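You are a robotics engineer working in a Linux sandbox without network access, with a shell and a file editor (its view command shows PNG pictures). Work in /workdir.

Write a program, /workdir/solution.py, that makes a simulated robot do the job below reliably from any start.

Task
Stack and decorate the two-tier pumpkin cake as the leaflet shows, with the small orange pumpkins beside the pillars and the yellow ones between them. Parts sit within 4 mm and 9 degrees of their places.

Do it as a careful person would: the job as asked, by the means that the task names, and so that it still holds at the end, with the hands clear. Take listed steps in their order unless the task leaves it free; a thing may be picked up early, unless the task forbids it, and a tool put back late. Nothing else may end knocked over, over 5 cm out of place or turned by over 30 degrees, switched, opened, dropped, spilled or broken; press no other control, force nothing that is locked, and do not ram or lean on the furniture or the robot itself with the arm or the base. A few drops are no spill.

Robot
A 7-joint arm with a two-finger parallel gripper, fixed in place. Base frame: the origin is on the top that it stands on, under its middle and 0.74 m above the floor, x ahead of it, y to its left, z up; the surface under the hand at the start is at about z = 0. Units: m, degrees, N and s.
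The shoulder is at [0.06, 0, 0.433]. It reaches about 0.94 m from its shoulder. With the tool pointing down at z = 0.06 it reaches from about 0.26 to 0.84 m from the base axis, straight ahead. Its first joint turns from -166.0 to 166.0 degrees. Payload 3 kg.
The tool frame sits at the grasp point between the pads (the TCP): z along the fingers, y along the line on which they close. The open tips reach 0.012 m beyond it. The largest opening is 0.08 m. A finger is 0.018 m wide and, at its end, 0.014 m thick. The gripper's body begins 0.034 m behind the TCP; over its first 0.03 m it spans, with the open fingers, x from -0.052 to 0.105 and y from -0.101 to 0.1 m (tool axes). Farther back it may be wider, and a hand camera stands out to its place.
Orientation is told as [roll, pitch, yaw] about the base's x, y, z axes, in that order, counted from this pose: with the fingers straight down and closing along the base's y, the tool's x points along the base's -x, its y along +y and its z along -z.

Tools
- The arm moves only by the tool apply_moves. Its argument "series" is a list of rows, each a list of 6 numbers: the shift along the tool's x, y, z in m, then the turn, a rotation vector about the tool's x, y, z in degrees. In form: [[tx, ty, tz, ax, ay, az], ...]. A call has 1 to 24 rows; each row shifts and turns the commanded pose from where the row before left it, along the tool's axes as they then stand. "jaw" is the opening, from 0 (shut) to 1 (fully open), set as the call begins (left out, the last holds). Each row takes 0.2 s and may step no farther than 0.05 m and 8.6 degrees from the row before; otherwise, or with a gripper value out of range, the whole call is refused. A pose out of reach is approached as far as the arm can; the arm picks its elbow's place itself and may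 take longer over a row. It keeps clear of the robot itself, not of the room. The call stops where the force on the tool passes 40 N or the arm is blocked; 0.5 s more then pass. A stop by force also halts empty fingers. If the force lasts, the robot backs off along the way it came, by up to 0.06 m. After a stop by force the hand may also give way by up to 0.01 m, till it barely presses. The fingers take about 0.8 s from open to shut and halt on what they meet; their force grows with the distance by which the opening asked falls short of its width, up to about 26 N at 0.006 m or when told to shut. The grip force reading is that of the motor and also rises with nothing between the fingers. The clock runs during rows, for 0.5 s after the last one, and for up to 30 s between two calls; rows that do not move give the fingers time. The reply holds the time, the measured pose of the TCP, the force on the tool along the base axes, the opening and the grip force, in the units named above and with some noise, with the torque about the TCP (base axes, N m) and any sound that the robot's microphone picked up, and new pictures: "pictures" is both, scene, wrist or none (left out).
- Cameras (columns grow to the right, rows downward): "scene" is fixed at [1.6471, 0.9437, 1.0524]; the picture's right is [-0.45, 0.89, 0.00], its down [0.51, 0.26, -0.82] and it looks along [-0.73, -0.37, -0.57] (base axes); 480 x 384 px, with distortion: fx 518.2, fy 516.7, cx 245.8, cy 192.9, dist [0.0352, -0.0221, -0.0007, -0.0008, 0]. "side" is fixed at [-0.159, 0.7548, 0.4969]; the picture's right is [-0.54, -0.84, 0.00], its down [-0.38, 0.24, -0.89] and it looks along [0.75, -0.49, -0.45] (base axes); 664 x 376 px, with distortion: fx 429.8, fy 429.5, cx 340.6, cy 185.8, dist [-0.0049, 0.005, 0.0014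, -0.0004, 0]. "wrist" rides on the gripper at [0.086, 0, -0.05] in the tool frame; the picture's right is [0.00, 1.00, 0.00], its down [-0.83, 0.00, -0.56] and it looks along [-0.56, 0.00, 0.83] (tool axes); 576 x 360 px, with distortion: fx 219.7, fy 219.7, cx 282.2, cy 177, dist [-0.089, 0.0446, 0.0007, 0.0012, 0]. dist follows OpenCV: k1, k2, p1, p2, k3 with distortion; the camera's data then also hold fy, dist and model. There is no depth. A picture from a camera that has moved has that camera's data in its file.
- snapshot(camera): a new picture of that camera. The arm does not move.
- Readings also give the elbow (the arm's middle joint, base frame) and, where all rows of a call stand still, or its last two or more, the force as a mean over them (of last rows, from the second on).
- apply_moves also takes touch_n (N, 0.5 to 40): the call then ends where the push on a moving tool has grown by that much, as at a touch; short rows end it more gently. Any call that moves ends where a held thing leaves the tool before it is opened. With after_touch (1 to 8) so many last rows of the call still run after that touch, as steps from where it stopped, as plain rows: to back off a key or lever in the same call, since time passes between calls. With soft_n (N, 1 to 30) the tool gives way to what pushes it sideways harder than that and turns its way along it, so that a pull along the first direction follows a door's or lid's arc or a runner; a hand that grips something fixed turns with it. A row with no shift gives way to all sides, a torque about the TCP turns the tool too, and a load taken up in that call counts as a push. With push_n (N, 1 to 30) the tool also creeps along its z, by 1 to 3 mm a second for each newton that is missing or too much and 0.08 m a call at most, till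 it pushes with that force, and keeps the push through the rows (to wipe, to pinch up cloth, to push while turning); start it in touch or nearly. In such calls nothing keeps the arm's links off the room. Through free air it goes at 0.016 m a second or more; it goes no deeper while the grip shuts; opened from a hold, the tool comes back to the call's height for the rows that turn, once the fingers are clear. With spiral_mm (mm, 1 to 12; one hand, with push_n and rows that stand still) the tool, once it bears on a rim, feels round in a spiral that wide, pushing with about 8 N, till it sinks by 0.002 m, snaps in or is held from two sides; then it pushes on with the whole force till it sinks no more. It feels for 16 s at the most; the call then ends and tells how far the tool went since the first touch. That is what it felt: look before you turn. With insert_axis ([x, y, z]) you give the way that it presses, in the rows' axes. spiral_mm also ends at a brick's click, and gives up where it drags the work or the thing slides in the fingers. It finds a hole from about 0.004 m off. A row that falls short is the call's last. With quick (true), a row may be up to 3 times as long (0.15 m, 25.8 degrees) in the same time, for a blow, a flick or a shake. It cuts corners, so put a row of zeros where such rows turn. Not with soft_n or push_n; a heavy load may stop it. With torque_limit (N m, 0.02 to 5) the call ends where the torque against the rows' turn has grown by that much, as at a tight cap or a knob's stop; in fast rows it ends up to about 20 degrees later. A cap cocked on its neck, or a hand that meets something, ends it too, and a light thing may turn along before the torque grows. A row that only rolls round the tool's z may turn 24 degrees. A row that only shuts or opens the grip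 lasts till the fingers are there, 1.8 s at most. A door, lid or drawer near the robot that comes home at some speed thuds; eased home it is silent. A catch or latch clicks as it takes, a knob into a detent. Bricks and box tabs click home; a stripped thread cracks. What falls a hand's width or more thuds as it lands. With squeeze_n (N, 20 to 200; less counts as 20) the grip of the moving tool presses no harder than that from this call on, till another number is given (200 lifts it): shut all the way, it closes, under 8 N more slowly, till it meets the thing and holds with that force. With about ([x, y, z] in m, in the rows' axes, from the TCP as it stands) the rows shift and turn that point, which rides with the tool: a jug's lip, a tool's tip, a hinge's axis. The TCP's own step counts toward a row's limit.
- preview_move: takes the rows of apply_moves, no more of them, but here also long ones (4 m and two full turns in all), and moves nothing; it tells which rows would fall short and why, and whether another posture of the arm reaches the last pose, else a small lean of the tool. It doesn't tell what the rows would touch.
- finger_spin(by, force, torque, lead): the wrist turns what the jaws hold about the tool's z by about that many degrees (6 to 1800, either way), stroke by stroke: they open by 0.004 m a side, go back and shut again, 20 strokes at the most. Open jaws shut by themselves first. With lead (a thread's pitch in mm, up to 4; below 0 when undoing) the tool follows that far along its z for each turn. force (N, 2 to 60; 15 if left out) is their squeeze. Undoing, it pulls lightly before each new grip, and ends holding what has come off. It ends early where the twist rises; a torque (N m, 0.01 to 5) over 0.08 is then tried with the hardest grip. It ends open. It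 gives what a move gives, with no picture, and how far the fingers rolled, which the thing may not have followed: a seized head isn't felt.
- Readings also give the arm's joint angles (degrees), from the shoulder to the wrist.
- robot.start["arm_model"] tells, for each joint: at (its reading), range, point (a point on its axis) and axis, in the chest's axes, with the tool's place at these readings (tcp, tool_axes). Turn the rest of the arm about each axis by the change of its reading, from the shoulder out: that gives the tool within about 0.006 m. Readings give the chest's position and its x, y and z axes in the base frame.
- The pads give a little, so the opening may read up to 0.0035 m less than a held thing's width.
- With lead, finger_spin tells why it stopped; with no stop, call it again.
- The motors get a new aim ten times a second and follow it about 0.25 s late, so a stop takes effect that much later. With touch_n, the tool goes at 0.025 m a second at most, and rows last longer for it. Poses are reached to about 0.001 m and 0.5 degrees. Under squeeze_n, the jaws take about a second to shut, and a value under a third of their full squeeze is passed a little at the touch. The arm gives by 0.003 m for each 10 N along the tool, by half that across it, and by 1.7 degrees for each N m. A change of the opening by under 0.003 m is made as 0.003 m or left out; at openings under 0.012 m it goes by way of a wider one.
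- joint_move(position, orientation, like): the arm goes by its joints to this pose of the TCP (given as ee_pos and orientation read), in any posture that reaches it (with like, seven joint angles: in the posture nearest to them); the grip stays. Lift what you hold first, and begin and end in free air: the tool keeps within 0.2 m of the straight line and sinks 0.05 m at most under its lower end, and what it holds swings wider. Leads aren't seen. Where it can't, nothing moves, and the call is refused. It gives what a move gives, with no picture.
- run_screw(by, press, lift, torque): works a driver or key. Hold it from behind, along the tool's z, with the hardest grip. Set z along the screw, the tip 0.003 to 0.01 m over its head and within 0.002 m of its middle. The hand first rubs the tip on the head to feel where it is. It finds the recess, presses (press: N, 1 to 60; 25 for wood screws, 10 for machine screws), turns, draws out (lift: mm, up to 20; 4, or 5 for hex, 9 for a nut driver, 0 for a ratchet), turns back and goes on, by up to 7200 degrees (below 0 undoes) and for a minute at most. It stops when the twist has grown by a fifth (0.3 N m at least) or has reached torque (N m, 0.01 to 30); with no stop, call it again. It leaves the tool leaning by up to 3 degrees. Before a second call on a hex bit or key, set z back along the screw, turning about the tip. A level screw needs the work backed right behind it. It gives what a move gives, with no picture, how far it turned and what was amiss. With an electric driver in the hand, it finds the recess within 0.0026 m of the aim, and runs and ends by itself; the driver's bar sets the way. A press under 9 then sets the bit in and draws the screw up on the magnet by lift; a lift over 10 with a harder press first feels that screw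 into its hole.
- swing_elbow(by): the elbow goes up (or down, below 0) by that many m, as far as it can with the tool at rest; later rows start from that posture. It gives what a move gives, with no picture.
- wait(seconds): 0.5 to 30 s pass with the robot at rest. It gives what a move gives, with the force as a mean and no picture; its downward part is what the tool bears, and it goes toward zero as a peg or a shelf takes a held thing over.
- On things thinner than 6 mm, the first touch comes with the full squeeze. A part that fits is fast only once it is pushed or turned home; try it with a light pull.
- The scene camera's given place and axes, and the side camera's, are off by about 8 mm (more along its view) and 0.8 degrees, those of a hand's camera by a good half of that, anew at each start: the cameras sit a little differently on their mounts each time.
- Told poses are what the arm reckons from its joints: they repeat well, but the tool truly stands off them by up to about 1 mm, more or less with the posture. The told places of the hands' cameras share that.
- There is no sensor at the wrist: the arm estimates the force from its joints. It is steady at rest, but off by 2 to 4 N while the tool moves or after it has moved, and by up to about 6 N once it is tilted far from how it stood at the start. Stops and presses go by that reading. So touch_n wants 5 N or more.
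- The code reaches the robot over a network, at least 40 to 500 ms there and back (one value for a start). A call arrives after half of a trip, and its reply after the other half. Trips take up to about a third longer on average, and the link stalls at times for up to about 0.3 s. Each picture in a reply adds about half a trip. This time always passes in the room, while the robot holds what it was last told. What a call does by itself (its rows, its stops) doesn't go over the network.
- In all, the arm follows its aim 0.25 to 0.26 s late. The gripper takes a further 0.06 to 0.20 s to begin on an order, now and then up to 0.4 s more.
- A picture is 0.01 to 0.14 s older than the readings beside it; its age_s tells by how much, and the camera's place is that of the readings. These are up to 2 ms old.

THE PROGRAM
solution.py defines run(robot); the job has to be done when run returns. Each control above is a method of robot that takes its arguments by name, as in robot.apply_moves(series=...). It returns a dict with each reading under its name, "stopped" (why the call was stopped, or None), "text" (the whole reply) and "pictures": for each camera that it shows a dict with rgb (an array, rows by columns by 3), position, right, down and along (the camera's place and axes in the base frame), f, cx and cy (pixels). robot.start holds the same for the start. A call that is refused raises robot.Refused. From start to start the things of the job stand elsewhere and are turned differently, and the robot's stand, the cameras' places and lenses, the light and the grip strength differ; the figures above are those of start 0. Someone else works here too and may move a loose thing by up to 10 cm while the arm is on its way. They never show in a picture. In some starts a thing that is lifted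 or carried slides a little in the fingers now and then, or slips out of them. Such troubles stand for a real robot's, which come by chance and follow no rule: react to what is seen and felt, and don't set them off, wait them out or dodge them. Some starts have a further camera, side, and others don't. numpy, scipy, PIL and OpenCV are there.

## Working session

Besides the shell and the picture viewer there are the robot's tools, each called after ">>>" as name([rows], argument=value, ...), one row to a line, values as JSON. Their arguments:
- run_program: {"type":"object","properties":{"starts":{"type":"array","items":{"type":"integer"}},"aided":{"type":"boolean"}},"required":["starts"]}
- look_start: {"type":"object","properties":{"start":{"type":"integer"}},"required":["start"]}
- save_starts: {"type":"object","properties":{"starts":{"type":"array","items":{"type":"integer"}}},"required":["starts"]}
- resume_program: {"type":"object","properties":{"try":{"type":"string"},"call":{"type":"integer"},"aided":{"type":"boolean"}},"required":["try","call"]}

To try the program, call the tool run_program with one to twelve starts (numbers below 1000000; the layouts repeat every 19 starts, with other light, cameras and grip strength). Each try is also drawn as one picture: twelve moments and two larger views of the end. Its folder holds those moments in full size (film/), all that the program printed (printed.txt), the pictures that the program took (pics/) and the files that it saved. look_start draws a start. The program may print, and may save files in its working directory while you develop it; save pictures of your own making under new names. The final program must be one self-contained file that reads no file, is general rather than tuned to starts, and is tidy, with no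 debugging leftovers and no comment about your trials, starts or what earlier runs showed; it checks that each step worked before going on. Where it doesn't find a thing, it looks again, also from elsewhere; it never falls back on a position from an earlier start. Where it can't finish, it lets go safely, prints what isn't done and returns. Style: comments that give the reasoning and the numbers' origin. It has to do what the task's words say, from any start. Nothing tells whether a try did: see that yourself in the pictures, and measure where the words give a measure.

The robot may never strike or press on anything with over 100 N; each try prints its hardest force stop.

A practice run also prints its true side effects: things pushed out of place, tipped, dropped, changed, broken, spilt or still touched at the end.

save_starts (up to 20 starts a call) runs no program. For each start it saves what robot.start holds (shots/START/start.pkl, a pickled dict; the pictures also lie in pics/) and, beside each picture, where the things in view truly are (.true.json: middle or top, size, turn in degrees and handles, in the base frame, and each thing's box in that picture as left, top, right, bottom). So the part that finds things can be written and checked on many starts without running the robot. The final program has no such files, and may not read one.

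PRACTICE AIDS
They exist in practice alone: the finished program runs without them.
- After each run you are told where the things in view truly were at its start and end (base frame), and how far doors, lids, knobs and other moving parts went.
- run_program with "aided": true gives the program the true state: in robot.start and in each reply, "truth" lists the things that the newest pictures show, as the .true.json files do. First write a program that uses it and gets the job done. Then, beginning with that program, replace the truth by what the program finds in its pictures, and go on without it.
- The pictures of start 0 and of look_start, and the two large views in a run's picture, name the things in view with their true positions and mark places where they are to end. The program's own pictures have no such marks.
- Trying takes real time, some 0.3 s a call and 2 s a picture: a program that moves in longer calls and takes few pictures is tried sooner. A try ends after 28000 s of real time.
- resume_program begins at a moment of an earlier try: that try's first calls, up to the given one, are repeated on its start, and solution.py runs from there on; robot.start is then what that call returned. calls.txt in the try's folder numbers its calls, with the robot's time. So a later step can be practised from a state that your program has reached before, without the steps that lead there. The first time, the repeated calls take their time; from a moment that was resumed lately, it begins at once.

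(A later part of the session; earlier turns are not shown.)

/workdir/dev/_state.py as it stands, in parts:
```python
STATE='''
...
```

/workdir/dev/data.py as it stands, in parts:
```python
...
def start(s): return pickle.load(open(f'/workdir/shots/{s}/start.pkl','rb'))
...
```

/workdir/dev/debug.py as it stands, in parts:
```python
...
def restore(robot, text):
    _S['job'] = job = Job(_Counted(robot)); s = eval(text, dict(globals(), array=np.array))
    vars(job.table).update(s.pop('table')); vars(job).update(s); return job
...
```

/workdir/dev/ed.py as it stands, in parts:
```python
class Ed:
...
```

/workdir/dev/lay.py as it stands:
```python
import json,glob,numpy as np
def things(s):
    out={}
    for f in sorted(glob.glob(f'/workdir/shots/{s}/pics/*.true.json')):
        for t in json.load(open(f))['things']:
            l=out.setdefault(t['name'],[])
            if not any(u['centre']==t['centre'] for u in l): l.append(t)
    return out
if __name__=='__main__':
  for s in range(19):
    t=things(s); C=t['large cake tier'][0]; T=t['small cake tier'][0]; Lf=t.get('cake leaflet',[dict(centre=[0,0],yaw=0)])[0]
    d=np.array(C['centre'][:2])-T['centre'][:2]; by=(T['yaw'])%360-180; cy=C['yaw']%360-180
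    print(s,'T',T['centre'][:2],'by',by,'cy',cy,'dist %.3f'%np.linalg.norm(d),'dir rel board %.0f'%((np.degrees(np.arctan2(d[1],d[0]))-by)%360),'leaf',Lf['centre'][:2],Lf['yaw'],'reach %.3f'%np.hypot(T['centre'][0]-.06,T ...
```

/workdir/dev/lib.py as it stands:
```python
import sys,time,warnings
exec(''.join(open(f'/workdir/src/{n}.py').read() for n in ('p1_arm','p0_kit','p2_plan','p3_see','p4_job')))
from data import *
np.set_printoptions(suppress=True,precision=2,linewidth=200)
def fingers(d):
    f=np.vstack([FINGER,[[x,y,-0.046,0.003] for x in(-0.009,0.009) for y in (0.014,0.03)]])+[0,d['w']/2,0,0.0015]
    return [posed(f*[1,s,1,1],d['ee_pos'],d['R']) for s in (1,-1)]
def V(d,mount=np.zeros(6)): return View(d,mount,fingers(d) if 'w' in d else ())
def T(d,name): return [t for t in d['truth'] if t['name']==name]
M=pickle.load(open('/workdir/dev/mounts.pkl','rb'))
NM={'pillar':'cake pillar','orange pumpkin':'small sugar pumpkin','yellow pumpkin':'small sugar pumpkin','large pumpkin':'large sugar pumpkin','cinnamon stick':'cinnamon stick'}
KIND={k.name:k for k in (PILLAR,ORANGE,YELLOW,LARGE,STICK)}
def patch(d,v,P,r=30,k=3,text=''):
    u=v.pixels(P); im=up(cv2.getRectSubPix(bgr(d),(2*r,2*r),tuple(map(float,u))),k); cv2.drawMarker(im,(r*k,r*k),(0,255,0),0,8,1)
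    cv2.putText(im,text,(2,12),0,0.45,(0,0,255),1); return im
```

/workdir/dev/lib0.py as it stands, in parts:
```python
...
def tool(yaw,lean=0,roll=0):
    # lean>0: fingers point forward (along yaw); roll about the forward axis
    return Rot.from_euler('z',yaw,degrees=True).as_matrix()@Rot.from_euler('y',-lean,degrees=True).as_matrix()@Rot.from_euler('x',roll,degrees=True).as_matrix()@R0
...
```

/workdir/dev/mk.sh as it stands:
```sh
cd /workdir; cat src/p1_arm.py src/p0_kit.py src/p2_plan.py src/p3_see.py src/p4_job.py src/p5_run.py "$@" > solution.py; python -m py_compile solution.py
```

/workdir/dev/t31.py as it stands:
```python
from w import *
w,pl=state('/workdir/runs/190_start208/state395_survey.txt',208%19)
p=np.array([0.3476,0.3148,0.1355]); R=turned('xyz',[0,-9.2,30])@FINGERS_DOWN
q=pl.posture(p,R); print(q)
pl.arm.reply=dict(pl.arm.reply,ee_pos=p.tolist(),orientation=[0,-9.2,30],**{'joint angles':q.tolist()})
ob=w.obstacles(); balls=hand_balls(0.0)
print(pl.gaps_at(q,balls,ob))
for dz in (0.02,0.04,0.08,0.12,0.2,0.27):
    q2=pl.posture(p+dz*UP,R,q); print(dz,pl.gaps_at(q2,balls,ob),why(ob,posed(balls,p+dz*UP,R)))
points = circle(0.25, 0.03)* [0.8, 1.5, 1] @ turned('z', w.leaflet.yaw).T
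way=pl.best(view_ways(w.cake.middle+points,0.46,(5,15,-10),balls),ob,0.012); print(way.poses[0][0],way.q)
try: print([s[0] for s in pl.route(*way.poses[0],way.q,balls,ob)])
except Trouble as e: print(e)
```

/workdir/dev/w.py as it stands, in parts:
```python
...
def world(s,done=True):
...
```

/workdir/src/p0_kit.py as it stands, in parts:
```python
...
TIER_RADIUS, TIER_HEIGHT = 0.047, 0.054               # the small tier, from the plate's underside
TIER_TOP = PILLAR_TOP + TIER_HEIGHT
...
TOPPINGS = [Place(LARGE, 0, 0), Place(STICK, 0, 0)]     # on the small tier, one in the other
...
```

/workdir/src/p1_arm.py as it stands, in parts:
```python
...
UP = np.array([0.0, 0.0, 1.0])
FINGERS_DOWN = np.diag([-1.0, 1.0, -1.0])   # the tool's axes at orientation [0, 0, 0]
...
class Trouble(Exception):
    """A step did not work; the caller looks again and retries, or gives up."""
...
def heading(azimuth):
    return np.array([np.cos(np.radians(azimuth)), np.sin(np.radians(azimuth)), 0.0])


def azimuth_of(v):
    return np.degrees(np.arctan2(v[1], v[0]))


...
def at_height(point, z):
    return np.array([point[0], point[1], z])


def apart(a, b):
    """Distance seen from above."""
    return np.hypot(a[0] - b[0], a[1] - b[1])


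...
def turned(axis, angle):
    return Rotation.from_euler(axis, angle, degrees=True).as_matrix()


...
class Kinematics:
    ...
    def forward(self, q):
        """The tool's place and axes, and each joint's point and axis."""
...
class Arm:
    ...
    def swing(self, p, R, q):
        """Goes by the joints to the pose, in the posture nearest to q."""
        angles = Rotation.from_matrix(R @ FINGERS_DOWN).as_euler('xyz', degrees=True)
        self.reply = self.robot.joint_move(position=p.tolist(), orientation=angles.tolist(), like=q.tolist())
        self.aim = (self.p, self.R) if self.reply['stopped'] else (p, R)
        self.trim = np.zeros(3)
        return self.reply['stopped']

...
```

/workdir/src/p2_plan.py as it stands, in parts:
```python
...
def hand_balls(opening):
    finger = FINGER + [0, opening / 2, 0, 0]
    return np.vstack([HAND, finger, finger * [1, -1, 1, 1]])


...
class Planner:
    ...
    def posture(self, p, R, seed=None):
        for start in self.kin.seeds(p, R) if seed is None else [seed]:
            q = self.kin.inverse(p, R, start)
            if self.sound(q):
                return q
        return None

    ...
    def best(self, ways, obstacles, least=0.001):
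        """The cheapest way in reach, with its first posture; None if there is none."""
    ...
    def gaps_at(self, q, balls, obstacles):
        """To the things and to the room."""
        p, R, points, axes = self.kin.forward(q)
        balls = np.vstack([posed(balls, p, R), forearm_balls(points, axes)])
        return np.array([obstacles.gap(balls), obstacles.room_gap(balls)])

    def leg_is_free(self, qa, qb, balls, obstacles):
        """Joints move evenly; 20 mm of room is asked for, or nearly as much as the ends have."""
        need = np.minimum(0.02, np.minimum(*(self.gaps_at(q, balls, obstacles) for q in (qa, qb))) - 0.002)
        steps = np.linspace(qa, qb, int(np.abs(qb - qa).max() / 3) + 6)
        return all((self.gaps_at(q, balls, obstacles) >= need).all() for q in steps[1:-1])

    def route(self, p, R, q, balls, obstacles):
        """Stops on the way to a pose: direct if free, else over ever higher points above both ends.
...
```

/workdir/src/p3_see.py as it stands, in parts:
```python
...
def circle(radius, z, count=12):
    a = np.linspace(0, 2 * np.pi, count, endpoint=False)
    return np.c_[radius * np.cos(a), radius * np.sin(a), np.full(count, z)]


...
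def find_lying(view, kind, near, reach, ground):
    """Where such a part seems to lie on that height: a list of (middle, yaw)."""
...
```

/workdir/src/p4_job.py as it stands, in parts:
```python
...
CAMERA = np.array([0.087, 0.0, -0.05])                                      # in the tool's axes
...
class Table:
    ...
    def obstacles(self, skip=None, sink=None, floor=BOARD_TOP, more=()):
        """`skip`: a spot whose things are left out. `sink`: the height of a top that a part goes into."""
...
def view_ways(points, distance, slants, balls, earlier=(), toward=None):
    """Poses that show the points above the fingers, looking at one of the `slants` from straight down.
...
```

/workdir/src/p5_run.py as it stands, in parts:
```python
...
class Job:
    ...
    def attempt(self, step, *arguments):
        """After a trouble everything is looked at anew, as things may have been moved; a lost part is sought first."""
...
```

```bash
cd /workdir/dev; python - <<'E'
from ed import Ed
e=Ed('p2_plan')
e("""        top = max(arm.p[2], p[2])
        for between in ([], [(*self.kin.forward(aloft)[:2], aloft)]):
            for z in (0.0, top, top + 0.04, top + 0.08, top + 0.13, top + 0.19):
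""","""        low, top = sorted([arm.p[2], p[2]])
        for between in ([], [(*self.kin.forward(aloft)[:2], aloft)]):
            for z in (0.0, top, top + 0.04, top + 0.08, top + 0.13, top + 0.19, low + 0.06, low + 0.12):
""")
e("""direct if free, else over ever higher points above both ends.

        Last of all it also goes by a pose high over the table, where the wrist has room to turn.
""","""direct if free, else over ever higher points above both ends.

        Where the elbow has no headroom for those, it only rises a little from the lower end. Last
        of all it also goes by a pose high over the table, where the wrist has room to turn.
""")
e=Ed('p4_job')
e("""lies outside of all known things.\"\"\"
        return self.obstacles(floor=-1.0)""","""lies over the table and outside of all known things.\"\"\"
        return self.obstacles(floor=0.0)""")
e=Ed('p5_run')
e("""                for p, yaw in find_lying(view, kind, middle, reach, ground):
""","""                for p, yaw in sorted(find_lying(view, kind, middle, reach, ground), key=lambda found: apart(found[0], spot)):
""")
E
cat ed.py; python t31.py | tail -1
cat > t32.py <<'E'
from w import *
rng=np.random.default_rng(int(sys.argv[1])); bad=0;n=0
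def put(pl,p,R,q): pl.arm.reply=dict(pl.arm.reply,ee_pos=p.tolist(),orientation=Rotation.from_matrix(R@FINGERS_DOWN).as_euler('xyz',degrees=True).tolist(),**{'joint angles':q.tolist()})
t0=time.time()
while time.time()-t0<200:
    s=int(rng.integers(19)); w,pl=world(s); balls=hand_balls(0.02)
    if rng.random()<0.5: w.tier=None; w.stacked=[(TIER_RADIUS,TIER_TOP),(0.022,0.215)]
    ob=w.obstacles(); pts=circle(0.25, 0.03)* [0.8, 1.5, 1] @ turned('z', w.leaflet.yaw).T
    m=w.cake.middle+np.r_[rng.uniform([-0.1,-0.4],[0.2,0.4]),0]@turned('z',w.leaflet.yaw).T*[1,1,0]
    m=w.cake.middle+turned('z',w.leaflet.yaw)@np.r_[rng.uniform([-0.17,-0.4],[0.12,0.4]),0]+0.015*UP
    if apart(m,w.cake.middle)<0.11 or np.linalg.norm(m)>0.85: continue
    seq=[('over',w.cake.middle+pts,0.46,(5,15,-10),None),('cand',m+circle(0.18,0),0.36,(5,15,28),None)]+[('insp',m+circle(0.06,0),0.19,(32,22,12),a) for a in rng.uniform(0,360)+np.array([-90,90,0])]
    seq.append(seq[0]); early=[]
    for name,P,dist,sl,tw in seq:
        way=pl.best(view_ways(P,dist,sl,balls,early if name=='insp' else (),tw),ob,0.012); n+=1
        if way is None: print(s,name,'noway',m*1e3); continue
        try: pl.route(*way.poses[0],way.q,balls,ob); put(pl,*way.poses[0],way.q); early.append(way.poses[0][0]+way.poses[0][1]@CAMERA)
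        except Trouble: bad+=1; print(s,name,'NOPATH',pl.arm.p*1e3,pl.arm.q,'->',way.poses[0][0]*1e3,way.q,flush=True)
print(bad,n)
E
python t32.py 1 > o1.txt & python t32.py 2 > o2.txt; wait; cat o1.txt o2.txt | cut -c1-200
```

```text
class Ed:
    def __init__(s,n): s.p=f'/workdir/src/{n}.py'; s.s=open(s.p).read()
    def __call__(s,a,b):
        assert s.s.count(a)==1,(s.s.count(a),a)
        s.s=s.s.replace(a,b); open(s.p,'w').write(s.s)
    def between(s,a,b,new):
        i=s.s.index(a); j=s.s.index(b,i) if b else len(s.s); s.s=s.s[:i]+new+s.s[j:]; open(s.p,'w').write(s.s)
[array([0.35, 0.31, 0.2 ]), array([0.47, 0.28, 0.41])]
18 cand noway [217.31 201.06  15.  ]
11 cand noway [288.08 188.82  15.  ]
14 cand noway [207.86 224.51  15.  ]
6 over NOPATH [408.5 -39.3 354.9] [ -7.4 -29.3   1.1 159.8   0.7  49.5  -7. ] -> [472.04 281.27 413.81] [ 38.24   1.03  -0.   117.96 -10.99  75.85 -32.67]
6 cand NOPATH [408.5 -39.3 354.9] [ -7.4 -29.3   1.1 159.8   0.7  49.5  -7. ] -> [253.75 318.46 299.19] [ 58.83  -8.01  -0.   146.75  -0.42  59.27  -0.9 ]
6 insp NOPATH [408.5 -39.3 354.9] [ -7.4 -29.3   1.1 159.8   0.7  49.5  -7. ] -> [261.5  261.65 135.17] [ 59.36  13.12   0.22 159.62  67.38  11.49  37.88]
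6 insp NOPATH [408.5 -39.3 354.9] [ -7.4 -29.3   1.1 159.8   0.7  49.5  -7. ] -> [240.7  282.45 140.35] [  65.17   12.35    0.27  160.2    63.09    9.4  -132.1 ]
6 insp NOPATH [408.5 -39.3 354.9] [ -7.4 -29.3   1.1 159.8   0.7  49.5  -7. ] -> [261.5  313.06 135.17] [ 57.21  15.93   0.04 152.36   6.02  22.59   6.47]
6 over NOPATH [408.5 -39.3 354.9] [ -7.4 -29.3   1.1 159.8   0.7  49.5  -7. ] -> [472.04 281.27 413.81] [ 38.24   1.03  -0.   117.96 -10.99  75.85 -32.67]
17 cand noway [172.3  103.47  15.  ]
17 insp noway [172.3  103.47  15.  ]
17 insp noway [172.3  103.47  15.  ]
17 insp noway [172.3  103.47  15.  ]
2 cand noway [368.7  192.31  15.  ]
2 insp NOPATH [472.04 281.27 413.81] [ 38.26   1.01  -0.   117.99 -10.99  75.84 -32.66] -> [359.29 157.19 135.17] [ 37.61  15.34   0.98 156.04  92.39   6.26  51.62]
2 insp NOPATH [472.04 281.27 413.81] [ 38.26   1.01  -0.   117.99 -10.99  75.84 -32.66] -> [366.91 185.61 140.35] [  2.44  16.37  30.34 163.36  25.71  -4.58 -69.47]
2 insp NOPATH [472.04 281.27 413.81] [ 38.26   1.01  -0.   117.99 -10.99  75.84 -32.66] -> [362.   194.11 140.35] [ 44.78  15.56 -20.5  158.28 -61.48   0.46 101.74]
6 over NOPATH [408.5 -39.3 354.9] [ -7.4 -29.3   1.1 159.8   0.7  49.5  -7. ] -> [472.04 281.27 413.81] [ 38.24   1.03  -0.   117.96 -10.99  75.85 -32.67]
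6 cand noway [291.45 146.25  15.  ]
6 insp NOPATH [408.5 -39.3 354.9] [ -7.4 -29.3   1.1 159.8   0.7  49.5  -7. ] -> [298.38 146.25 140.35] [  35.89    7.07   -0.51  169.36   25.9    12.11 -170.34]
6 insp NOPATH [408.5 -39.3 354.9] [ -7.4 -29.3   1.1 159.8   0.7  49.5  -7. ] -> [327.81 146.25 135.17] [ 30.61  10.39  -0.17 164.    20.52  16.1   10.2 ]
6 insp NOPATH [408.5 -39.3 354.9] [ -7.4 -29.3   1.1 159.8   0.7  49.5  -7. ] -> [291.45 109.89 135.17] [ 35.94   9.87   1.26 165.67 104.56   8.81  22.95]
6 over NOPATH [408.5 -39.3 354.9] [ -7.4 -29.3   1.1 159.8   0.7  49.5  -7. ] -> [472.04 281.27 413.81] [ 38.24   1.03  -0.   117.96 -10.99  75.85 -32.67]
6 over NOPATH [408.5 -39.3 354.9] [ -7.4 -29.3   1.1 159.8   0.7  49.5  -7. ] -> [472.04 281.27 413.81] [ 38.24   1.03  -0.   117.96 -10.99  75.85 -32.67]
6 cand NOPATH [408.5 -39.3 354.9] [ -7.4 -29.3   1.1 159.8   0.7  49.5  -7. ] -> [253.18 419.52 299.19] [ 60.61   1.5    0.01 136.86  19.87  52.41  46.95]
6 insp NOPATH [408.5 -39.3 354.9] [ -7.4 -29.3   1.1 159.8   0.7  49.5  -7. ] -> [223.27 416.05 140.35] [  69.46   20.55    0.97  144.62   33.24   15.67 -111.75]
6 insp NOPATH [408.5 -39.3 354.9] [ -7.4 -29.3   1.1 159.8   0.7  49.5  -7. ] -> [230.21 412.05 139.65] [ 69.33  20.39  -1.1  146.06   5.89  13.48  92.58]
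6 insp NOPATH [408.5 -39.3 354.9] [ -7.4 -29.3   1.1 159.8   0.7  49.5  -7. ] -> [220.74 425.52 140.35] [  68.86   22.28    0.28  138.59    2.8    28.05 -173.44]
6 over NOPATH [408.5 -39.3 354.9] [ -7.4 -29.3   1.1 159.8   0.7  49.5  -7. ] -> [472.04 281.27 413.81] [ 38.24   1.03  -0.   117.96 -10.99  75.85 -32.67]
0 cand noway [318.33 168.49  15.  ]
18 cand noway [189.18 164.29  15.  ]
17 cand noway [76.75 72.13 15.  ]
17 insp noway [76.75 72.13 15.  ]
17 insp noway [76.75 72.13 15.  ]
17 insp noway [76.75 72.13 15.  ]
13 cand noway [281.97 191.48  15.  ]
6 over NOPATH [408.5 -39.3 354.9] [ -7.4 -29.3   1.1 159.8   0.7  49.5  -7. ] -> [472.04 281.27 413.81] [ 38.24   1.03  -0.   117.96 -10.99  75.85 -32.67]
6 cand NOPATH [408.5 -39.3 354.9] [ -7.4 -29.3   1.1 159.8   0.7  49.5  -7. ] -> [404.53 398.39 299.19] [ 45.39  12.86   0.   120.7   14.7   60.12  36.52]
6 insp NOPATH [408.5 -39.3 354.9] [ -7.4 -29.3   1.1 159.8   0.7  49.5  -7. ] -> [372.48 412.82 139.65] [ 52.89  27.17  -0.03 131.71  -0.96  22.05 -21.22]
6 insp NOPATH [408.5 -39.3 354.9] [ -7.4 -29.3   1.1 159.8   0.7  49.5  -7. ] -> [370.41 405.09 140.35] [  49.2    27.9     3.51  127.8    -9.36   33.04 -194.33]
6 insp NOPATH [408.5 -39.3 354.9] [ -7.4 -29.3   1.1 159.8   0.7  49.5  -7. ] -> [375.31 396.6  140.35] [  50.65   26.58    0.28  131.38   18.12   26.9  -130.61]
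6 over NOPATH [408.5 -39.3 354.9] [ -7.4 -29.3   1.1 159.8   0.7  49.5  -7. ] -> [472.04 281.27 413.81] [ 38.24   1.03  -0.   117.96 -10.99  75.85 -32.67]
0 cand noway [173.42 171.69  15.  ]
18 cand noway [131.43 213.47  15.  ]
7 insp NOPATH [368.86 150.13 135.17] [ 32.47  14.06   0.34 157.91  66.22  11.36  42.31] -> [323.09 185.25 135.17] [  52.36   16.35   -4.8   169.67   27.18  -14.98 -158.98]
13 cand noway [239.68 225.09  15.  ]
4 cand noway [246.  149.4  15. ]
4 insp NOPATH [210.88 158.81 135.17] [  35.86    8.21   -1.61  168.92 -118.05    9.18  -12.88] -> [244.2  142.7  140.35] [  49.42    9.4     1.83  165.1   129.47    4.31 -153.11]
4 over NOPATH [210.88 158.81 135.17] [  35.86    8.21   -1.61  168.92 -118.05    9.18  -12.88] -> [465.   282.2  413.81] [ 39.81  -1.61  -0.   121.69 -14.44  72.22 -44.28]
6 over NOPATH [408.5 -39.3 354.9] [ -7.4 -29.3   1.1 159.8   0.7  49.5  -7. ] -> [472.04 281.27 413.81] [ 38.24   1.03  -0.   117.96 -10.99  75.85 -32.67]
6 cand NOPATH [408.5 -39.3 354.9] [ -7.4 -29.3   1.1 159.8   0.7  49.5  -7. ] -> [576.98 284.02 299.19] [ 32.78  21.1   -0.01 108.91 -17.26  61.1  -47.36]
6 insp NOPATH [408.5 -39.3 354.9] [ -7.4 -29.3   1.1 159.8   0.7  49.5  -7. ] -> [595.16 279.59 135.17] [ 28.72  39.77  -0.05 105.71  -8.12  44.24 -25.01]
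6 insp NOPATH [408.5 -39.3 354.9] [ -7.4 -29.3   1.1 159.8   0.7  49.5  -7. ] -> [581.89 253.01 140.35] [  23.38   35.82    2.99  112.45   -7.21   40.52 -193.2 ]
6 insp NOPATH [408.5 -39.3 354.9] [ -7.4 -29.3   1.1 159.8   0.7  49.5  -7. ] -> [582.99 244.64 140.35] [  23.86   34.57    0.12  115.53   12.35   35.87 -136.42]
6 over NOPATH [408.5 -39.3 354.9] [ -7.4 -29.3   1.1 159.8   0.7  49.5  -7. ] -> [472.04 281.27 413.81] [ 38.24   1.03  -0.   117.96 -10.99  75.85 -32.67]
5 cand noway [331.99 173.15  15.  ]
15 cand noway [122.57 218.2   15.  ]
8 cand noway [219.9  187.47  15.  ]
8 cand noway [ 84.   162.62  15.  ]
8 insp noway [ 84.   162.62  15.  ]
8 insp noway [ 84.   162.62  15.  ]
8 insp noway [ 84.   162.62  15.  ]
4 cand noway [311.05 176.18  15.  ]
6 over NOPATH [408.5 -39.3 354.9] [ -7.4 -29.3   1.1 159.8   0.7  49.5  -7. ] -> [472.04 281.27 413.81] [ 38.24   1.03  -0.   117.96 -10.99  75.85 -32.67]
6 cand NOPATH [408.5 -39.3 354.9] [ -7.4 -29.3   1.1 159.8   0.7  49.5  -7. ] -> [308.18 312.14 299.19] [ 49.25  -4.38   0.   142.73   6.84  58.89  14.84]
6 insp NOPATH [408.5 -39.3 354.9] [ -7.4 -29.3   1.1 159.8   0.7  49.5  -7. ] -> [278.87 300.88 140.35] [  51.16   14.57    2.12  153.95  -11.22   20.22 -190.91]
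6 insp NOPATH [408.5 -39.3 354.9] [ -7.4 -29.3   1.1 159.8   0.7  49.5  -7. ] -> [286.49 329.3  135.17] [ 55.7   18.31  -0.07 147.58  -8.64  24.75 -11.18]
6 insp NOPATH [408.5 -39.3 354.9] [ -7.4 -29.3   1.1 159.8   0.7  49.5  -7. ] -> [312.2  284.77 135.17] [ 49.56  16.26   0.26 152.64  32.53  18.59  33.27]
6 over NOPATH [408.5 -39.3 354.9] [ -7.4 -29.3   1.1 159.8   0.7  49.5  -7. ] -> [472.04 281.27 413.81] [ 38.24   1.03  -0.   117.96 -10.99  75.85 -32.67]
9 cand noway [214.98  -0.64  15.  ]
9 insp noway [214.98  -0.64  15.  ]
9 insp noway [214.98  -0.64  15.  ]
9 insp noway [214.98  -0.64  15.  ]
13 cand noway [304.74 135.32  15.  ]
6 over NOPATH [408.5 -39.3 354.9] [ -7.4 -29.3   1.1 159.8   0.7  49.5  -7. ] -> [472.04 281.27 413.81] [ 38.24   1.03  -0.   117.96 -10.99  75.85 -32.67]
6 cand NOPATH [408.5 -39.3 354.9] [ -7.4 -29.3   1.1 159.8   0.7  49.5  -7. ] -> [708.89 386.03 299.19] [ 34.77  47.21  -0.02  67.45 -19.36  68.06 -77.52]
6 insp NOPATH [408.5 -39.3 354.9] [ -7.4 -29.3   1.1 159.8   0.7  49.5  -7. ] -> [731.76 350.03 140.35] [  25.77   62.82    0.06   62.32    9.95   58.24 -114.68]
6 insp NOPATH [408.5 -39.3 354.9] [ -7.4 -29.3   1.1 159.8   0.7  49.5  -7. ] -> [721.95 359.83 140.35] [ 30.2   58.16  -0.31  72.35 -11.42  47.73  82.62]
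6 insp NOPATH [408.5 -39.3 354.9] [ -7.4 -29.3   1.1 159.8   0.7  49.5  -7. ] -> [731.76 359.83 140.35] [  27.92   71.33    1.84   45.27   -4.48   72.12 -194.66]
6 over NOPATH [408.5 -39.3 354.9] [ -7.4 -29.3   1.1 159.8   0.7  49.5  -7. ] -> [472.04 281.27 413.81] [ 38.24   1.03  -0.   117.96 -10.99  75.85 -32.67]
6 over NOPATH [408.5 -39.3 354.9] [ -7.4 -29.3   1.1 159.8   0.7  49.5  -7. ] -> [472.04 281.27 413.81] [ 38.24   1.03  -0.   117.96 -10.99  75.85 -32.67]
6 cand NOPATH [408.5 -39.3 354.9] [ -7.4 -29.3   1.1 159.8   0.7  49.5  -7. ] -> [807.8  160.02 299.19] [ 15.58  45.08  -0.03  72.39 -20.28  59.53 -94.53]
6 insp NOPATH [408.5 -39.3 354.9] [ -7.4 -29.3   1.1 159.8   0.7  49.5  -7. ] -> [812.82 136.39 139.65] [  10.38   61.82   -0.     65.     -0.81   52.42 -139.12]
6 insp NOPATH [408.5 -39.3 354.9] [ -7.4 -29.3   1.1 159.8   0.7  49.5  -7. ] -> [819.76 132.38 140.35] [10.81 59.51 -0.12 71.05 -8.47 42.92 46.65]
6 insp NOPATH [408.5 -39.3 354.9] [ -7.4 -29.3   1.1 159.8   0.7  49.5  -7. ] -> [816.35  93.8  135.17] [  6.54  59.96  -1.65  70.2   16.1   47.05 100.05]
6 over NOPATH [408.5 -39.3 354.9] [ -7.4 -29.3   1.1 159.8   0.7  49.5  -7. ] -> [472.04 281.27 413.81] [ 38.24   1.03  -0.   117.96 -10.99  75.85 -32.67]
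11 cand noway [172.74 200.04  15.  ]
1 cand noway [251.31 -22.58  15.  ]
1 insp noway [251.31 -22.58  15.  ]
1 insp noway [251.31 -22.58  15.  ]
1 insp noway [251.31 -22.58  15.  ]
11 cand noway [369.79 143.27  15.  ]
11 insp NOPATH [472.04 281.27 413.81] [ 38.23   1.03  -0.   117.97 -11.    75.85 -32.68] -> [376.49 145.06 140.35] [  24.53   12.49    0.27  158.06    4.66   18.37 -174.74]
11 insp NOPATH [380.36 153.83 139.65] [ 25.48  13.04  -0.26 161.43  -2.47   6.48 -17.31] -> [395.5  117.56 135.17] [ 21.49  14.31   0.14 156.55  37.13  16.81  30.31]
3 cand noway [152.24 228.1   15.  ]
6 over NOPATH [408.5 -39.3 354.9] [ -7.4 -29.3   1.1 159.8   0.7  49.5  -7. ] -> [472.04 281.27 413.81] [ 38.24   1.03  -0.   117.96 -10.99  75.85 -32.67]
6 cand NOPATH [408.5 -39.3 354.9] [ -7.4 -29.3   1.1 159.8   0.7  49.5  -7. ] -> [456.18 380.74 299.19] [ 40.46  16.82   0.   114.71  13.01  62.97  33.06]
6 insp NOPATH [408.5 -39.3 354.9] [ -7.4 -29.3   1.1 159.8   0.7  49.5  -7. ] -> [427.74 393.68 139.65] [ 46.96  29.31  -0.01 127.42  -0.53  24.26 -12.55]
6 insp NOPATH [408.5 -39.3 354.9] [ -7.4 -29.3   1.1 159.8   0.7  49.5  -7. ] -> [423.74 386.74 140.35] [  45.21   30.17    1.76  123.26   -5.05   35.46 -188.85]
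6 insp NOPATH [408.5 -39.3 354.9] [ -7.4 -29.3   1.1 159.8   0.7  49.5  -7. ] -> [426.27 377.27 140.35] [  44.92   28.31    0.33  128.39   19.16   26.92 -122.17]
6 over NOPATH [408.5 -39.3 354.9] [ -7.4 -29.3   1.1 159.8   0.7  49.5  -7. ] -> [472.04 281.27 413.81] [ 38.24   1.03  -0.   117.96 -10.99  75.85 -32.67]
8 cand noway [185.92 232.08  15.  ]
61 816
11 cand noway [ 73.49 211.11  15.  ]
13 cand noway [279.19 142.91  15.  ]
8 cand noway [154.41 169.17  15.  ]
8 insp noway [154.41 169.17  15.  ]
8 insp noway [154.41 169.17  15.  ]
8 insp noway [154.41 169.17  15.  ]
12 cand noway [167.88 160.17  15.  ]
12 insp noway [167.88 160.17  15.  ]
12 insp noway [167.88 160.17  15.  ]
12 insp noway [167.88 160.17  15.  ]
8 cand noway [269.39 158.03  15.  ]
17 cand noway [ 76.48 158.52  15.  ]
17 insp noway [ 76.48 158.52  15.  ]
17 insp noway [ 76.48 158.52  15.  ]
17 insp noway [ 76.48 158.52  15.  ]
6 over NOPATH [408.5 -39.3 354.9] [ -7.4 -29.3   1.1 159.8   0.7  49.5  -7. ] -> [472.04 281.27 413.81] [ 38.24   1.03  -0.   117.96 -10.99  75.85 -32.67]
6 cand NOPATH [408.5 -39.3 354.9] [ -7.4 -29.3   1.1 159.8   0.7  49.5  -7. ] -> [140.19 392.12 299.19] [ 73.97  -6.17   0.01 145.49  15.23  54.82  33.64]
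6 insp NOPATH [408.5 -39.3 354.9] [ -7.4 -29.3   1.1 159.8   0.7  49.5  -7. ] -> [140.57 392.34 135.17] [ 78.33  18.08   0.21 148.58  22.09  22.17  27.42]
6 insp NOPATH [408.5 -39.3 354.9] [ -7.4 -29.3   1.1 159.8   0.7  49.5  -7. ] -> [115.09 377.63 140.35] [  82.53   15.21    0.2   153.24   23.03   18.42 -149.57]
6 insp NOPATH [408.5 -39.3 354.9] [ -7.4 -29.3   1.1 159.8   0.7  49.5  -7. ] -> [ 90.9  405.65 135.17] [ 85.97  18.81  -0.13 146.8  -15.    24.27 -19.93]
6 over NOPATH [408.5 -39.3 354.9] [ -7.4 -29.3   1.1 159.8   0.7  49.5  -7. ] -> [472.04 281.27 413.81] [ 38.24   1.03  -0.   117.96 -10.99  75.85 -32.67]
7 cand noway [183.77 172.54  15.  ]
9 cand noway [254.46  53.81  15.  ]
6 over NOPATH [408.5 -39.3 354.9] [ -7.4 -29.3   1.1 159.8   0.7  49.5  -7. ] -> [472.04 281.27 413.81] [ 38.24   1.03  -0.   117.96 -10.99  75.85 -32.67]
6 cand NOPATH [408.5 -39.3 354.9] [ -7.4 -29.3   1.1 159.8   0.7  49.5  -7. ] -> [227.35 407.87 299.19] [ 62.83  -1.94   0.01 141.28  20.73  50.99  48.26]
6 insp NOPATH [408.5 -39.3 354.9] [ -7.4 -29.3   1.1 159.8   0.7  49.5  -7. ] -> [204.38 400.4  139.65] [ 72.59  18.67  -1.42 149.72   7.22  11.51  94.19]
6 insp NOPATH [408.5 -39.3 354.9] [ -7.4 -29.3   1.1 159.8   0.7  49.5  -7. ] -> [197.44 404.4  140.35] [  72.9    18.91    1.11  147.94   37.73   13.77 -112.81]
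6 insp NOPATH [408.5 -39.3 354.9] [ -7.4 -29.3   1.1 159.8   0.7  49.5  -7. ] -> [202.   418.43 139.65] [ 71.28  20.07   0.08 146.23   1.65  14.6   24.77]
6 over NOPATH [408.5 -39.3 354.9] [ -7.4 -29.3   1.1 159.8   0.7  49.5  -7. ] -> [472.04 281.27 413.81] [ 38.24   1.03  -0.   117.96 -10.99  75.85 -32.67]
14 cand noway [204.49 152.57  15.  ]
6 over NOPATH [408.5 -39.3 354.9] [ -7.4 -29.3   1.1 159.8   0.7  49.5  -7. ] -> [472.04 281.27 413.81] [ 38.24   1.03  -0.   117.96 -10.99  75.85 -32.67]
6 cand NOPATH [408.5 -39.3 354.9] [ -7.4 -29.3   1.1 159.8   0.7  49.5  -7. ] -> [603.28 176.31 299.19] [ 22.22  16.89  -0.01 115.83 -20.18  55.99 -55.14]
6 insp NOPATH [408.5 -39.3 354.9] [ -7.4 -29.3   1.1 159.8   0.7  49.5  -7. ] -> [601.49 133.7  140.35] [ 13.24  30.65   0.92 126.08  21.85  20.23 -81.31]
6 insp NOPATH [408.5 -39.3 354.9] [ -7.4 -29.3   1.1 159.8   0.7  49.5  -7. ] -> [593.87 105.28 135.17] [ 11.7   30.14   0.21 128.09  30.66  19.29  88.09]
6 insp NOPATH [408.5 -39.3 354.9] [ -7.4 -29.3   1.1 159.8   0.7  49.5  -7. ] -> [609.98 138.6  140.35] [  13.33   34.06    0.09  115.91    6.84   38.16 -157.26]
6 over NOPATH [408.5 -39.3 354.9] [ -7.4 -29.3   1.1 159.8   0.7  49.5  -7. ] -> [472.04 281.27 413.81] [ 38.24   1.03  -0.   117.96 -10.99  75.85 -32.67]
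14 cand noway [152.94 166.46  15.  ]
14 insp noway [152.94 166.46  15.  ]
14 insp noway [152.94 166.46  15.  ]
14 insp noway [152.94 166.46  15.  ]
13 cand noway [181.79 179.72  15.  ]
3 cand noway [152.8  162.52  15.  ]
3 insp noway [152.8  162.52  15.  ]
3 insp noway [152.8  162.52  15.  ]
3 insp noway [152.8  162.52  15.  ]
7 cand noway [246.58 116.01  15.  ]
2 cand noway [154.76 284.71  15.  ]
6 over NOPATH [408.5 -39.3 354.9] [ -7.4 -29.3   1.1 159.8   0.7  49.5  -7. ] -> [472.04 281.27 413.81] [ 38.24   1.03  -0.   117.96 -10.99  75.85 -32.67]
6 cand noway [126.   202.82  15.  ]
6 insp NOPATH [408.5 -39.3 354.9] [ -7.4 -29.3   1.1 159.8   0.7  49.5  -7. ] -> [129.47 196.81 140.35] [  83.66    7.27    1.01  169.2   127.02    6.34 -162.19]
6 insp NOPATH [408.5 -39.3 354.9] [ -7.4 -29.3   1.1 159.8   0.7  49.5  -7. ] -> [127.8  196.12 140.35] [  84.78    8.08   -1.17  167.53  139.3     5.27 -160.53]
6 insp NOPATH [408.5 -39.3 354.9] [ -7.4 -29.3   1.1 159.8   0.7  49.5  -7. ] -> [127.8  196.12 140.35] [  84.78    8.08   -1.17  167.53  139.3     5.27 -160.53]
6 over NOPATH [408.5 -39.3 354.9] [ -7.4 -29.3   1.1 159.8   0.7  49.5  -7. ] -> [472.04 281.27 413.81] [ 38.24   1.03  -0.   117.96 -10.99  75.85 -32.67]
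6 over NOPATH [408.5 -39.3 354.9] [ -7.4 -29.3   1.1 159.8   0.7  49.5  -7. ] -> [472.04 281.27 413.81] [ 38.24   1.03  -0.   117.96 -10.99  75.85 -32.67]
6 cand NOPATH [408.5 -39.3 354.9] [ -7.4 -29.3   1.1 159.8   0.7  49.5  -7. ] -> [501.84 423.19 299.19] [ 47.92  22.53  -0.01 107.47 -20.41  57.42 -59.89]
6 insp NOPATH [408.5 -39.3 354.9] [ -7.4 -29.3   1.1 159.8   0.7  49.5  -7. ] -> [534.73 392.08 139.65] [ 39.46  37.88   0.02 110.56   1.17  32.34  38.49]
6 insp NOPATH [408.5 -39.3 354.9] [ -7.4 -29.3   1.1 159.8   0.7  49.5  -7. ] -> [526.73 392.08 140.35] [  38.95   39.      0.07  106.62    8.45   41.71 -147.65]
6 insp NOPATH [408.5 -39.3 354.9] [ -7.4 -29.3   1.1 159.8   0.7  49.5  -7. ] -> [519.79 407.02 139.65] [ 41.61  37.66  -0.02 111.03  -1.38  31.99 -47.22]
6 over NOPATH [408.5 -39.3 354.9] [ -7.4 -29.3   1.1 159.8   0.7  49.5  -7. ] -> [472.04 281.27 413.81] [ 38.24   1.03  -0.   117.96 -10.99  75.85 -32.67]
2 cand noway [350.05 150.91  15.  ]
0 cand noway [102.34 211.82  15.  ]
16 cand noway [238.16 211.97  15.  ]
6 over NOPATH [408.5 -39.3 354.9] [ -7.4 -29.3   1.1 159.8   0.7  49.5  -7. ] -> [472.04 281.27 413.81] [ 38.24   1.03  -0.   117.96 -10.99  75.85 -32.67]
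6 cand NOPATH [408.5 -39.3 354.9] [ -7.4 -29.3   1.1 159.8   0.7  49.5  -7. ] -> [147.99 390.43 299.19] [ 71.97  -9.5    0.04 150.51  23.61  47.23  54.62]
6 insp NOPATH [408.5 -39.3 354.9] [ -7.4 -29.3   1.1 159.8   0.7  49.5  -7. ] -> [122.64 400.99 139.65] [ 81.23  17.     0.18 152.76   2.82  11.06  33.65]
6 insp NOPATH [408.5 -39.3 354.9] [ -7.4 -29.3   1.1 159.8   0.7  49.5  -7. ] -> [116.98 395.33 140.35] [  81.84   16.87    0.17  149.6    14.82   21.39 -157.17]
6 insp NOPATH [408.5 -39.3 354.9] [ -7.4 -29.3   1.1 159.8   0.7  49.5  -7. ] -> [116.98 385.53 140.35] [  84.87   16.63    3.97  153.68   56.91    6.41 -102.83]
6 over NOPATH [408.5 -39.3 354.9] [ -7.4 -29.3   1.1 159.8   0.7  49.5  -7. ] -> [472.04 281.27 413.81] [ 38.24   1.03  -0.   117.96 -10.99  75.85 -32.67]
14 cand noway [ 74.15 135.13  15.  ]
14 insp noway [ 74.15 135.13  15.  ]
14 insp noway [ 74.15 135.13  15.  ]
14 insp noway [ 74.15 135.13  15.  ]
1 cand noway [258.86   5.75  15.  ]
1 insp noway [258.86   5.75  15.  ]
1 insp noway [258.86   5.75  15.  ]
1 insp noway [258.86   5.75  15.  ]
6 over NOPATH [408.5 -39.3 354.9] [ -7.4 -29.3   1.1 159.8   0.7  49.5  -7. ] -> [472.04 281.27 413.81] [ 38.24   1.03  -0.   117.96 -10.99  75.85 -32.67]
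6 cand NOPATH [408.5 -39.3 354.9] [ -7.4 -29.3   1.1 159.8   0.7  49.5  -7. ] -> [815.93 167.5  299.19] [ 16.04  47.5   -0.03  68.17 -19.94  61.37 -94.8 ]
6 insp NOPATH [408.5 -39.3 354.9] [ -7.4 -29.3   1.1 159.8   0.7  49.5  -7. ] -> [826.95 136.39 140.35] [10.32 60.12 -0.04 70.54 -2.41 40.51 12.02]
6 insp NOPATH [408.5 -39.3 354.9] [ -7.4 -29.3   1.1 159.8   0.7  49.5  -7. ] -> [818.95 136.39 139.65] [  10.14   63.26    0.12   62.35   -0.35   53.42 -169.59]
6 insp NOPATH [408.5 -39.3 354.9] [ -7.4 -29.3   1.1 159.8   0.7  49.5  -7. ] -> [833.89 129.46 140.35] [  7.75  67.3    0.07  54.87  10.57  57.05 -87.91]
6 over NOPATH [408.5 -39.3 354.9] [ -7.4 -29.3   1.1 159.8   0.7  49.5  -7. ] -> [472.04 281.27 413.81] [ 38.24   1.03  -0.   117.96 -10.99  75.85 -32.67]
6 over NOPATH [408.5 -39.3 354.9] [ -7.4 -29.3   1.1 159.8   0.7  49.5  -7. ] -> [472.04 281.27 413.81] [ 38.24   1.03  -0.   117.96 -10.99  75.85 -32.67]
6 cand NOPATH [408.5 -39.3 354.9] [ -7.4 -29.3   1.1 159.8   0.7  49.5  -7. ] -> [193.61 383.17 299.19] [ 66.87  -4.59   0.01 143.4   12.86  56.43  28.32]
6 insp NOPATH [408.5 -39.3 354.9] [ -7.4 -29.3   1.1 159.8   0.7  49.5  -7. ] -> [165.97 371.22 140.35] [  73.88   15.81    0.23  151.42    5.78   21.62 -171.41]
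6 insp NOPATH [408.5 -39.3 354.9] [ -7.4 -29.3   1.1 159.8   0.7  49.5  -7. ] -> [180.69 396.7  135.17] [ 72.84  19.72   0.05 144.7    5.46  26.43   7.78]
6 insp NOPATH [408.5 -39.3 354.9] [ -7.4 -29.3   1.1 159.8   0.7  49.5  -7. ] -> [175.45 357.74 139.65] [ 75.27  14.71  -1.18 158.37  10.76   6.81  93.47]
6 over NOPATH [408.5 -39.3 354.9] [ -7.4 -29.3   1.1 159.8   0.7  49.5  -7. ] -> [472.04 281.27 413.81] [ 38.24   1.03  -0.   117.96 -10.99  75.85 -32.67]
18 cand noway [198.22 146.84  15.  ]
3 cand noway [215.7  187.26  15.  ]
2 cand noway [125.57 268.12  15.  ]
17 cand noway [185.87 138.3   15.  ]
17 insp noway [185.87 138.3   15.  ]
17 insp noway [185.87 138.3   15.  ]
17 insp noway [185.87 138.3   15.  ]
47 858
```

```bash
cd /workdir/dev; cat > t33.py <<'E'
from w import *
w,pl=world(6); balls=hand_balls(0.08); ob=w.obstacles(); print(w.leaflet, 'cake leaflet' in things(6))
pts=circle(0.25, 0.03)* [0.8, 1.5, 1] @ turned('z', w.leaflet.yaw).T
way=pl.best(view_ways(w.cake.middle+pts,0.46,(5,15,-10),balls),ob,0.012)
for q in np.linspace(pl.arm.q,way.q,9): print(pl.gaps_at(q,balls,ob)*1e3,end=' ')
print(); print(pl.kin.forward(pl.arm.q)[2][3], start(6)['elbow'])
for s in range(19):
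    w,pl=world(s); ob=w.obstacles(); pts=circle(0.25, 0.03)* [0.8, 1.5, 1] @ turned('z', w.leaflet.yaw).T
    way=pl.best(view_ways(w.cake.middle+pts,0.46,(5,15,-10),balls),ob,0.012)
    try: r=len(pl.route(*way.poses[0],way.q,balls,ob))
    except Trouble: r='NONE'
    print(s,r,np.round(pl.arm.q[:3]),np.round(pl.gaps_at(pl.arm.q,balls,ob)*1e3),end='; ')
E
python t33.py
```

```text
Pose(middle=array([0.46, 0.07, 0.  ]), yaw=269.0) True
[ 66.92 -13.93] [ 84.37 -22.82] [100.48 -27.04] [114.89 -26.5 ] [127.36 -21.23] [137.69 -11.4 ] [145.75   2.71] [151.45  20.71] [154.72  42.09] 
[-0.02  0.01  0.75] [-0.022, 0.0119, 0.749]
0 1 [-39.  -4.  36.] [ 13. -10.]; 1 1 [-32. -13.  -1.] [146.  65.]; 2 1 [ -7. -17.   7.] [ 63. -45.]; 3 1 [34.  7.  0.] [137.  77.]; 4 1 [56.  2.  0.] [126.  81.]; 5 1 [64.  9.  0.] [120. 124.]; 6 NONE [ -7. -29.   1.] [ 67. -14.]; 7 1 [ 12. -14.   2.] [129.  29.]; 8 1 [44.  2.  0.] [147.  60.]; 9 1 [ 28. -11.   4.] [124. 132.]; 10 1 [49.  1.  0.] [134.  62.]; 11 1 [ 29. -15.   2.] [114. -24.]; 12 1 [ -0. -19.  -0.] [100.  17.]; 13 1 [43.  3.  0.] [152.  63.]; 14 1 [69. -2.  2.] [100.  78.]; 15 1 [ 13. -10.   2.] [146.  29.]; 16 1 [ 44. -14.   2.] [114. -13.]; 17 1 [ -0. -13.  -2.] [104.  56.]; 18 2 [-44.  -8.  38.] [13. -4.]; 
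```

```bash
cd /workdir/dev; python - <<'E'
from ed import Ed
e=Ed('p2_plan')
e.between("    def leg_is_free","    def swing(self, p, R, q, splits",'''    def leg_is_free(self, qa, qb, balls, obstacles, spare):
        """Joints move evenly; `spare` room is asked for, or nearly as much as the ends have.

        The room's boxes are generous, so a leg that has to be tight may come 2 cm closer to them.
        """
        ends = np.minimum(*(self.gaps_at(q, balls, obstacles) for q in (qa, qb)))
        need = np.minimum(spare, ends - [0.002, 0.022 - spare])
        steps = np.linspace(qa, qb, int(np.abs(qb - qa).max() / 3) + 6)
        return all((self.gaps_at(q, balls, obstacles) >= need).all() for q in steps[1:-1])

    def route(self, p, R, q, balls, obstacles, spare):
        """Stops on the way to a pose, or None: direct if free, else over ever higher points above both ends.

        Where the elbow has no headroom for those, it only rises a little from the lower end. Last
        of all it also goes by a pose high over the table, where the wrist has room to turn.
        """
        arm = self.arm

        def raised(place, tool, posture, z):
            outward = heading(azimuth_of(place))
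            for shift in [out * outward for out in (0.0, 0.05, 0.1, -0.05)] + [-0.12 * tool[:, 2]]:
                via = at_height(place + shift, z)
                lifted = self.posture(via, tool, posture) if z > place[2] + 0.01 else None
                if (lifted is not None and lifted[1] > self.UPRIGHT
                        and self.gaps_at(lifted, balls, obstacles).min() > 0.75 * spare
                        and self.leg_is_free(posture, lifted, balls, obstacles, spare)):
                    return [(via, tool, lifted)]
            return []

        aloft = np.array([(arm.q[0] + q[0]) / 2, 10, 0, 100, 0, 70, (arm.q[6] + q[6]) / 2])
        low, top = sorted([arm.p[2], p[2]])
        for between in ([], [(*self.kin.forward(aloft)[:2], aloft)]):
            for z in (0.0, top, top + 0.04, top + 0.08, top + 0.13, top + 0.19, low + 0.06, low + 0.12):
                stops = raised(arm.p, arm.R, arm.q, z) + between + raised(p, R, q, z) + [(p, R, q)]
                postures = [arm.q] + [stop[2] for stop in stops]
                if all(self.leg_is_free(a, b, balls, obstacles, spare) for a, b in zip(postures, postures[1:])):
                    return stops
        return None

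    def roomiest_route(self, way, balls, obstacles):
        for spare in (0.02, 0.012, 0.006):
            stops = self.route(*way.poses[0], way.q, balls, obstacles, spare)
            if stops:
                return stops
        raise Trouble('there is no free path for the arm')

''')
e("for stop in self.route(*way.poses[0], way.q, balls, obstacles):","for stop in self.roomiest_route(way, balls, obstacles):")
e=Ed('p4_job')
e("Those from farther away are for where the hand has no room.","Those from nearer or farther away are for where the hand has no room.")
e("range(0, 360, 15), (0, 0.3, 0.6)):","range(0, 360, 15), (0, 0.3, -0.3, 0.6)):")
e("12 * farther","12 * abs(farther)")
E
sed -i 's/pl.route(\*way.poses\[0\],way.q,balls,ob)/pl.roomiest_route(way,balls,ob)/' t3[123].py; grep -l "\.route(" *.py | tr '\n' ' '
sed -i "s/print(s,name,'NOPATH'.*/print(s,name,'NOPATH',np.round(pl.arm.p*1e3),np.round(way.poses[0][0]*1e3))/; s/print(s,name,'noway',m\*1e3)/name=='cand' and print(s,'noway',np.round(m[:2]*1e3))/; s/<200/<150/" t32.py
python t32.py 1 > o1.txt & python t32.py 2 > o2.txt; wait; cat o1.txt o2.txt | tr -s ' \n' ' ' | cut -c1-1500; cat > t34.py <<'E'
from w import *
w,pl=world(6); balls=hand_balls(0.08); ob=w.obstacles()
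pts=circle(0.25, 0.03)* [0.8, 1.5, 1] @ turned('z', w.leaflet.yaw).T
way=pl.best(view_ways(w.cake.middle+pts,0.46,(5,15,-10),balls),ob,0.012)
for s in pl.roomiest_route(way,balls,ob): print(s[0],s[2])
E
python t34.py
```

```text
base.py 17 noway [172. 103.] 2 over NOPATH [362. 194. 140.] [472. 281. 414.] 0 insp NOPATH [320. 175. 140.] [320. 162. 140.] 18 noway [189. 164.] 17 noway [77. 72.] 0 noway [173. 172.] 7 over NOPATH [323. 185. 135.] [458. 281. 414.] 8 noway [ 84. 163.] 9 noway [215. -1.] 1 noway [251. -23.] 3 750 8 noway [154. 169.] 12 noway [168. 160.] 17 noway [ 76. 159.] 9 noway [254. 54.] 14 noway [153. 166.] 3 noway [153. 163.] 14 noway [ 74. 135.] 1 noway [259. 6.] 0 792 
[0.47 0.28 0.41] [ 38.24   1.03  -0.   117.96 -10.99  75.85 -32.67]
```

```bash
cd /workdir; cat dev/mkr.sh; cat dev/drop.py; cat dev/res*.py 2>/dev/null | head -30
```

```text
# mkr.sh statefile script
cd /workdir; (echo "STATE='''"; cat $1; echo "'''.strip()") > dev/_state.py; sh dev/mk.sh dev/debug.py dev/_state.py $2
_pick = Job.pick; _S['dropped'] = 0; _S['want'] = False
def _dpick(job, kind):
    _pick(job, kind)
    if not _S['want']: return
    _S['want'] = False; arm = job.arm; a = arm.p; b = job.table.cake.middle; rng = _S['rng']
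    share = rng.uniform(0.1, 0.6) if rng.random() < 0.8 else rng.uniform(0.6, 0.8)
    p = at_height(a + share * (b - a), max(a[2], 0.13 + 0.09 * (kind is PILLAR) + 0.08 * (kind in (LARGE, STICK))) + rng.uniform(0, 0.02))
    if p[1] > 0.33: p[1] = 0.33
    R = turned('z', rng.uniform(-20, 20)) @ arm.R @ turned('y', 12 * (kind is PILLAR))
    q = job.planner.posture(p, R, arm.q)
    if LOW: arm.move(arm.p + rng.uniform(-0.02, 0.0) * UP + rng.uniform(0.002, 0.004) * heading(rng.uniform(0, 360)), arm.R)
    elif q is not None: job.travel(Way(0, [(p, R)], None, q=q))
    arm.jaws(kind.opening); arm.jaws(0.0); L('DROP', kind.name, arm.p * 1e3); job.check_hold()
Job.pick = _dpick
def run(robot):
    _S['job'] = job = Job(_Counted(robot)); _S['rng'] = np.random.default_rng(int(robot.start['ee_pos'][0] * 1e4) + SEED)
    job.glance(); fails = 0
    for place in PLACES + TOPPINGS:
        _S['want'] = place.kind.name[0] in WHICH
        if place.kind is LARGE:
            if fails: break
            job.attempt(job.stack_tier)
        try: job.attempt(job.add_part, place); L('DONE', place.kind.name)
        except Trouble as e:
            L('GAVE UP', place.kind.name, e); print('GAVE UP', place.kind.name)
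            try: job.get_clear(True)
            except Trouble: job.held = None; job.arm.jaws(0.06)
            job.lost_at = None; fails += 1
            if fails > 1: break
```

```bash
cd /workdir; cat > dev/e.py <<'E'
QUIET=False
def run(robot):
    job=restore(robot,STATE); job.attempt(job.add_part, TOPPINGS[1])
E
sh dev/mkr.sh runs/190_start208/state383_add_part.txt dev/e.py
```

```text
(no output)
```

>>> resume_program(try="190_start208", call=383, aided=true)

```text
start 208: the program crashed; ended at 874 s after 116 calls; force stops 0; side effects: none; picture: runs/191_start208/film.png
truly, at the start (base frame, m): cake pillar middle [0.692, 0.386, 0.07], turned -179.0 degrees; cake pillar middle [0.757, 0.387, 0.07], turned -179.0 degrees; cake pillar middle [0.822, 0.388, 0.07], turned -179.0 degrees; small sugar pumpkin middle [0.262, 0.393, 0.036], turned 175.0 degrees; small sugar pumpkin middle [0.197, 0.399, 0.036], turned 175.0 degrees; small sugar pumpkin middle [0.191, 0.334, 0.036], turned 175.0 degrees; small sugar pumpkin middle [0.256, 0.328, 0.036], turned 175.0 degrees; small sugar pumpkin middle [0.132, 0.405, 0.036], turned 175.0 degrees; small sugar pumpkin middle [0.126, 0.34, 0.036], turned 175.0 degrees; small cake tier middle [0.759, 0.237, 0.073], turned -179.0 degrees; large sugar pumpkin middle [0.222, 0.236, 0.041], turned 175.0 degrees; cinnamon stick middle [0.137, 0.244, 0.032], turned 175.0 degrees; cake leaflet middle [0.488, -0.028, 0.133], turned 179.0 degrees; large cake tier middle [0.465, 0.255, 0.039], turned -180.0 degrees; decoration board middle [0.187, 0.289, 0.017], turned 175.0 degrees
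truly, at the end (base frame, m): cake pillar middle [0.465, 0.21, 0.07], turned -88.0 degrees; cake pillar middle [0.504, 0.278, 0.07], turned -123.0 degrees; cake pillar middle [0.426, 0.277, 0.07], turned -134.0 degrees; small sugar pumpkin middle [0.466, 0.174, 0.08], turned -6.0 degrees; small sugar pumpkin middle [0.535, 0.215, 0.08], turned 69.0 degrees; small sugar pumpkin middle [0.395, 0.296, 0.08], turned -112.0 degrees; small sugar pumpkin middle [0.465, 0.336, 0.08], turned -166.0 degrees; small sugar pumpkin middle [0.535, 0.295, 0.08], turned -179.0 degrees; small sugar pumpkin middle [0.394, 0.214, 0.08], turned 54.0 degrees; small cake tier middle [0.464, 0.256, 0.148], turned -60.0 degrees; large sugar pumpkin middle [0.464, 0.256, 0.188], turned 95.0 degrees; cinnamon stick middle [0.184, 0.269, 0.016], turned 114.0 degrees; decoration board middle [0.187, 0.289, 0.017], turned 175.0 degrees; large cake tier middle [0.465, 0.255, 0.039], turned -180.0 degrees; cake leaflet middle [0.488, -0.028, 0.133], turned 179.0 degrees
TROUBLE pick_up there is no free way to the fallen cinnamon stick
TROUBLE pick the cinnamon stick is not in the fingers
TROUBLE pick the cinnamon stick is not in the fingers
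TROUBLE pick_up there is no free way to the fallen cinnamon stick
TROUBLE pick the cinnamon stick is not where it was
TROUBLE pick the cinnamon stick is not in the fingers
TROUBLE pick the cinnamon stick is not in the fingers
Traceback (most recent call last):
  File "solution.py", line 2417, in run
    job=restore(robot,STATE); job.attempt(job.add_part, TOPPINGS[1])
                              ~~~~~~~~~~~^^^^^^^^^^^^^^^^^^^^^^^^^^^
  File "solution.py", line 2075, in attempt
    raise Trouble(last)
<run_path>.Trouble: the cinnamon stick is not in the fingers
```

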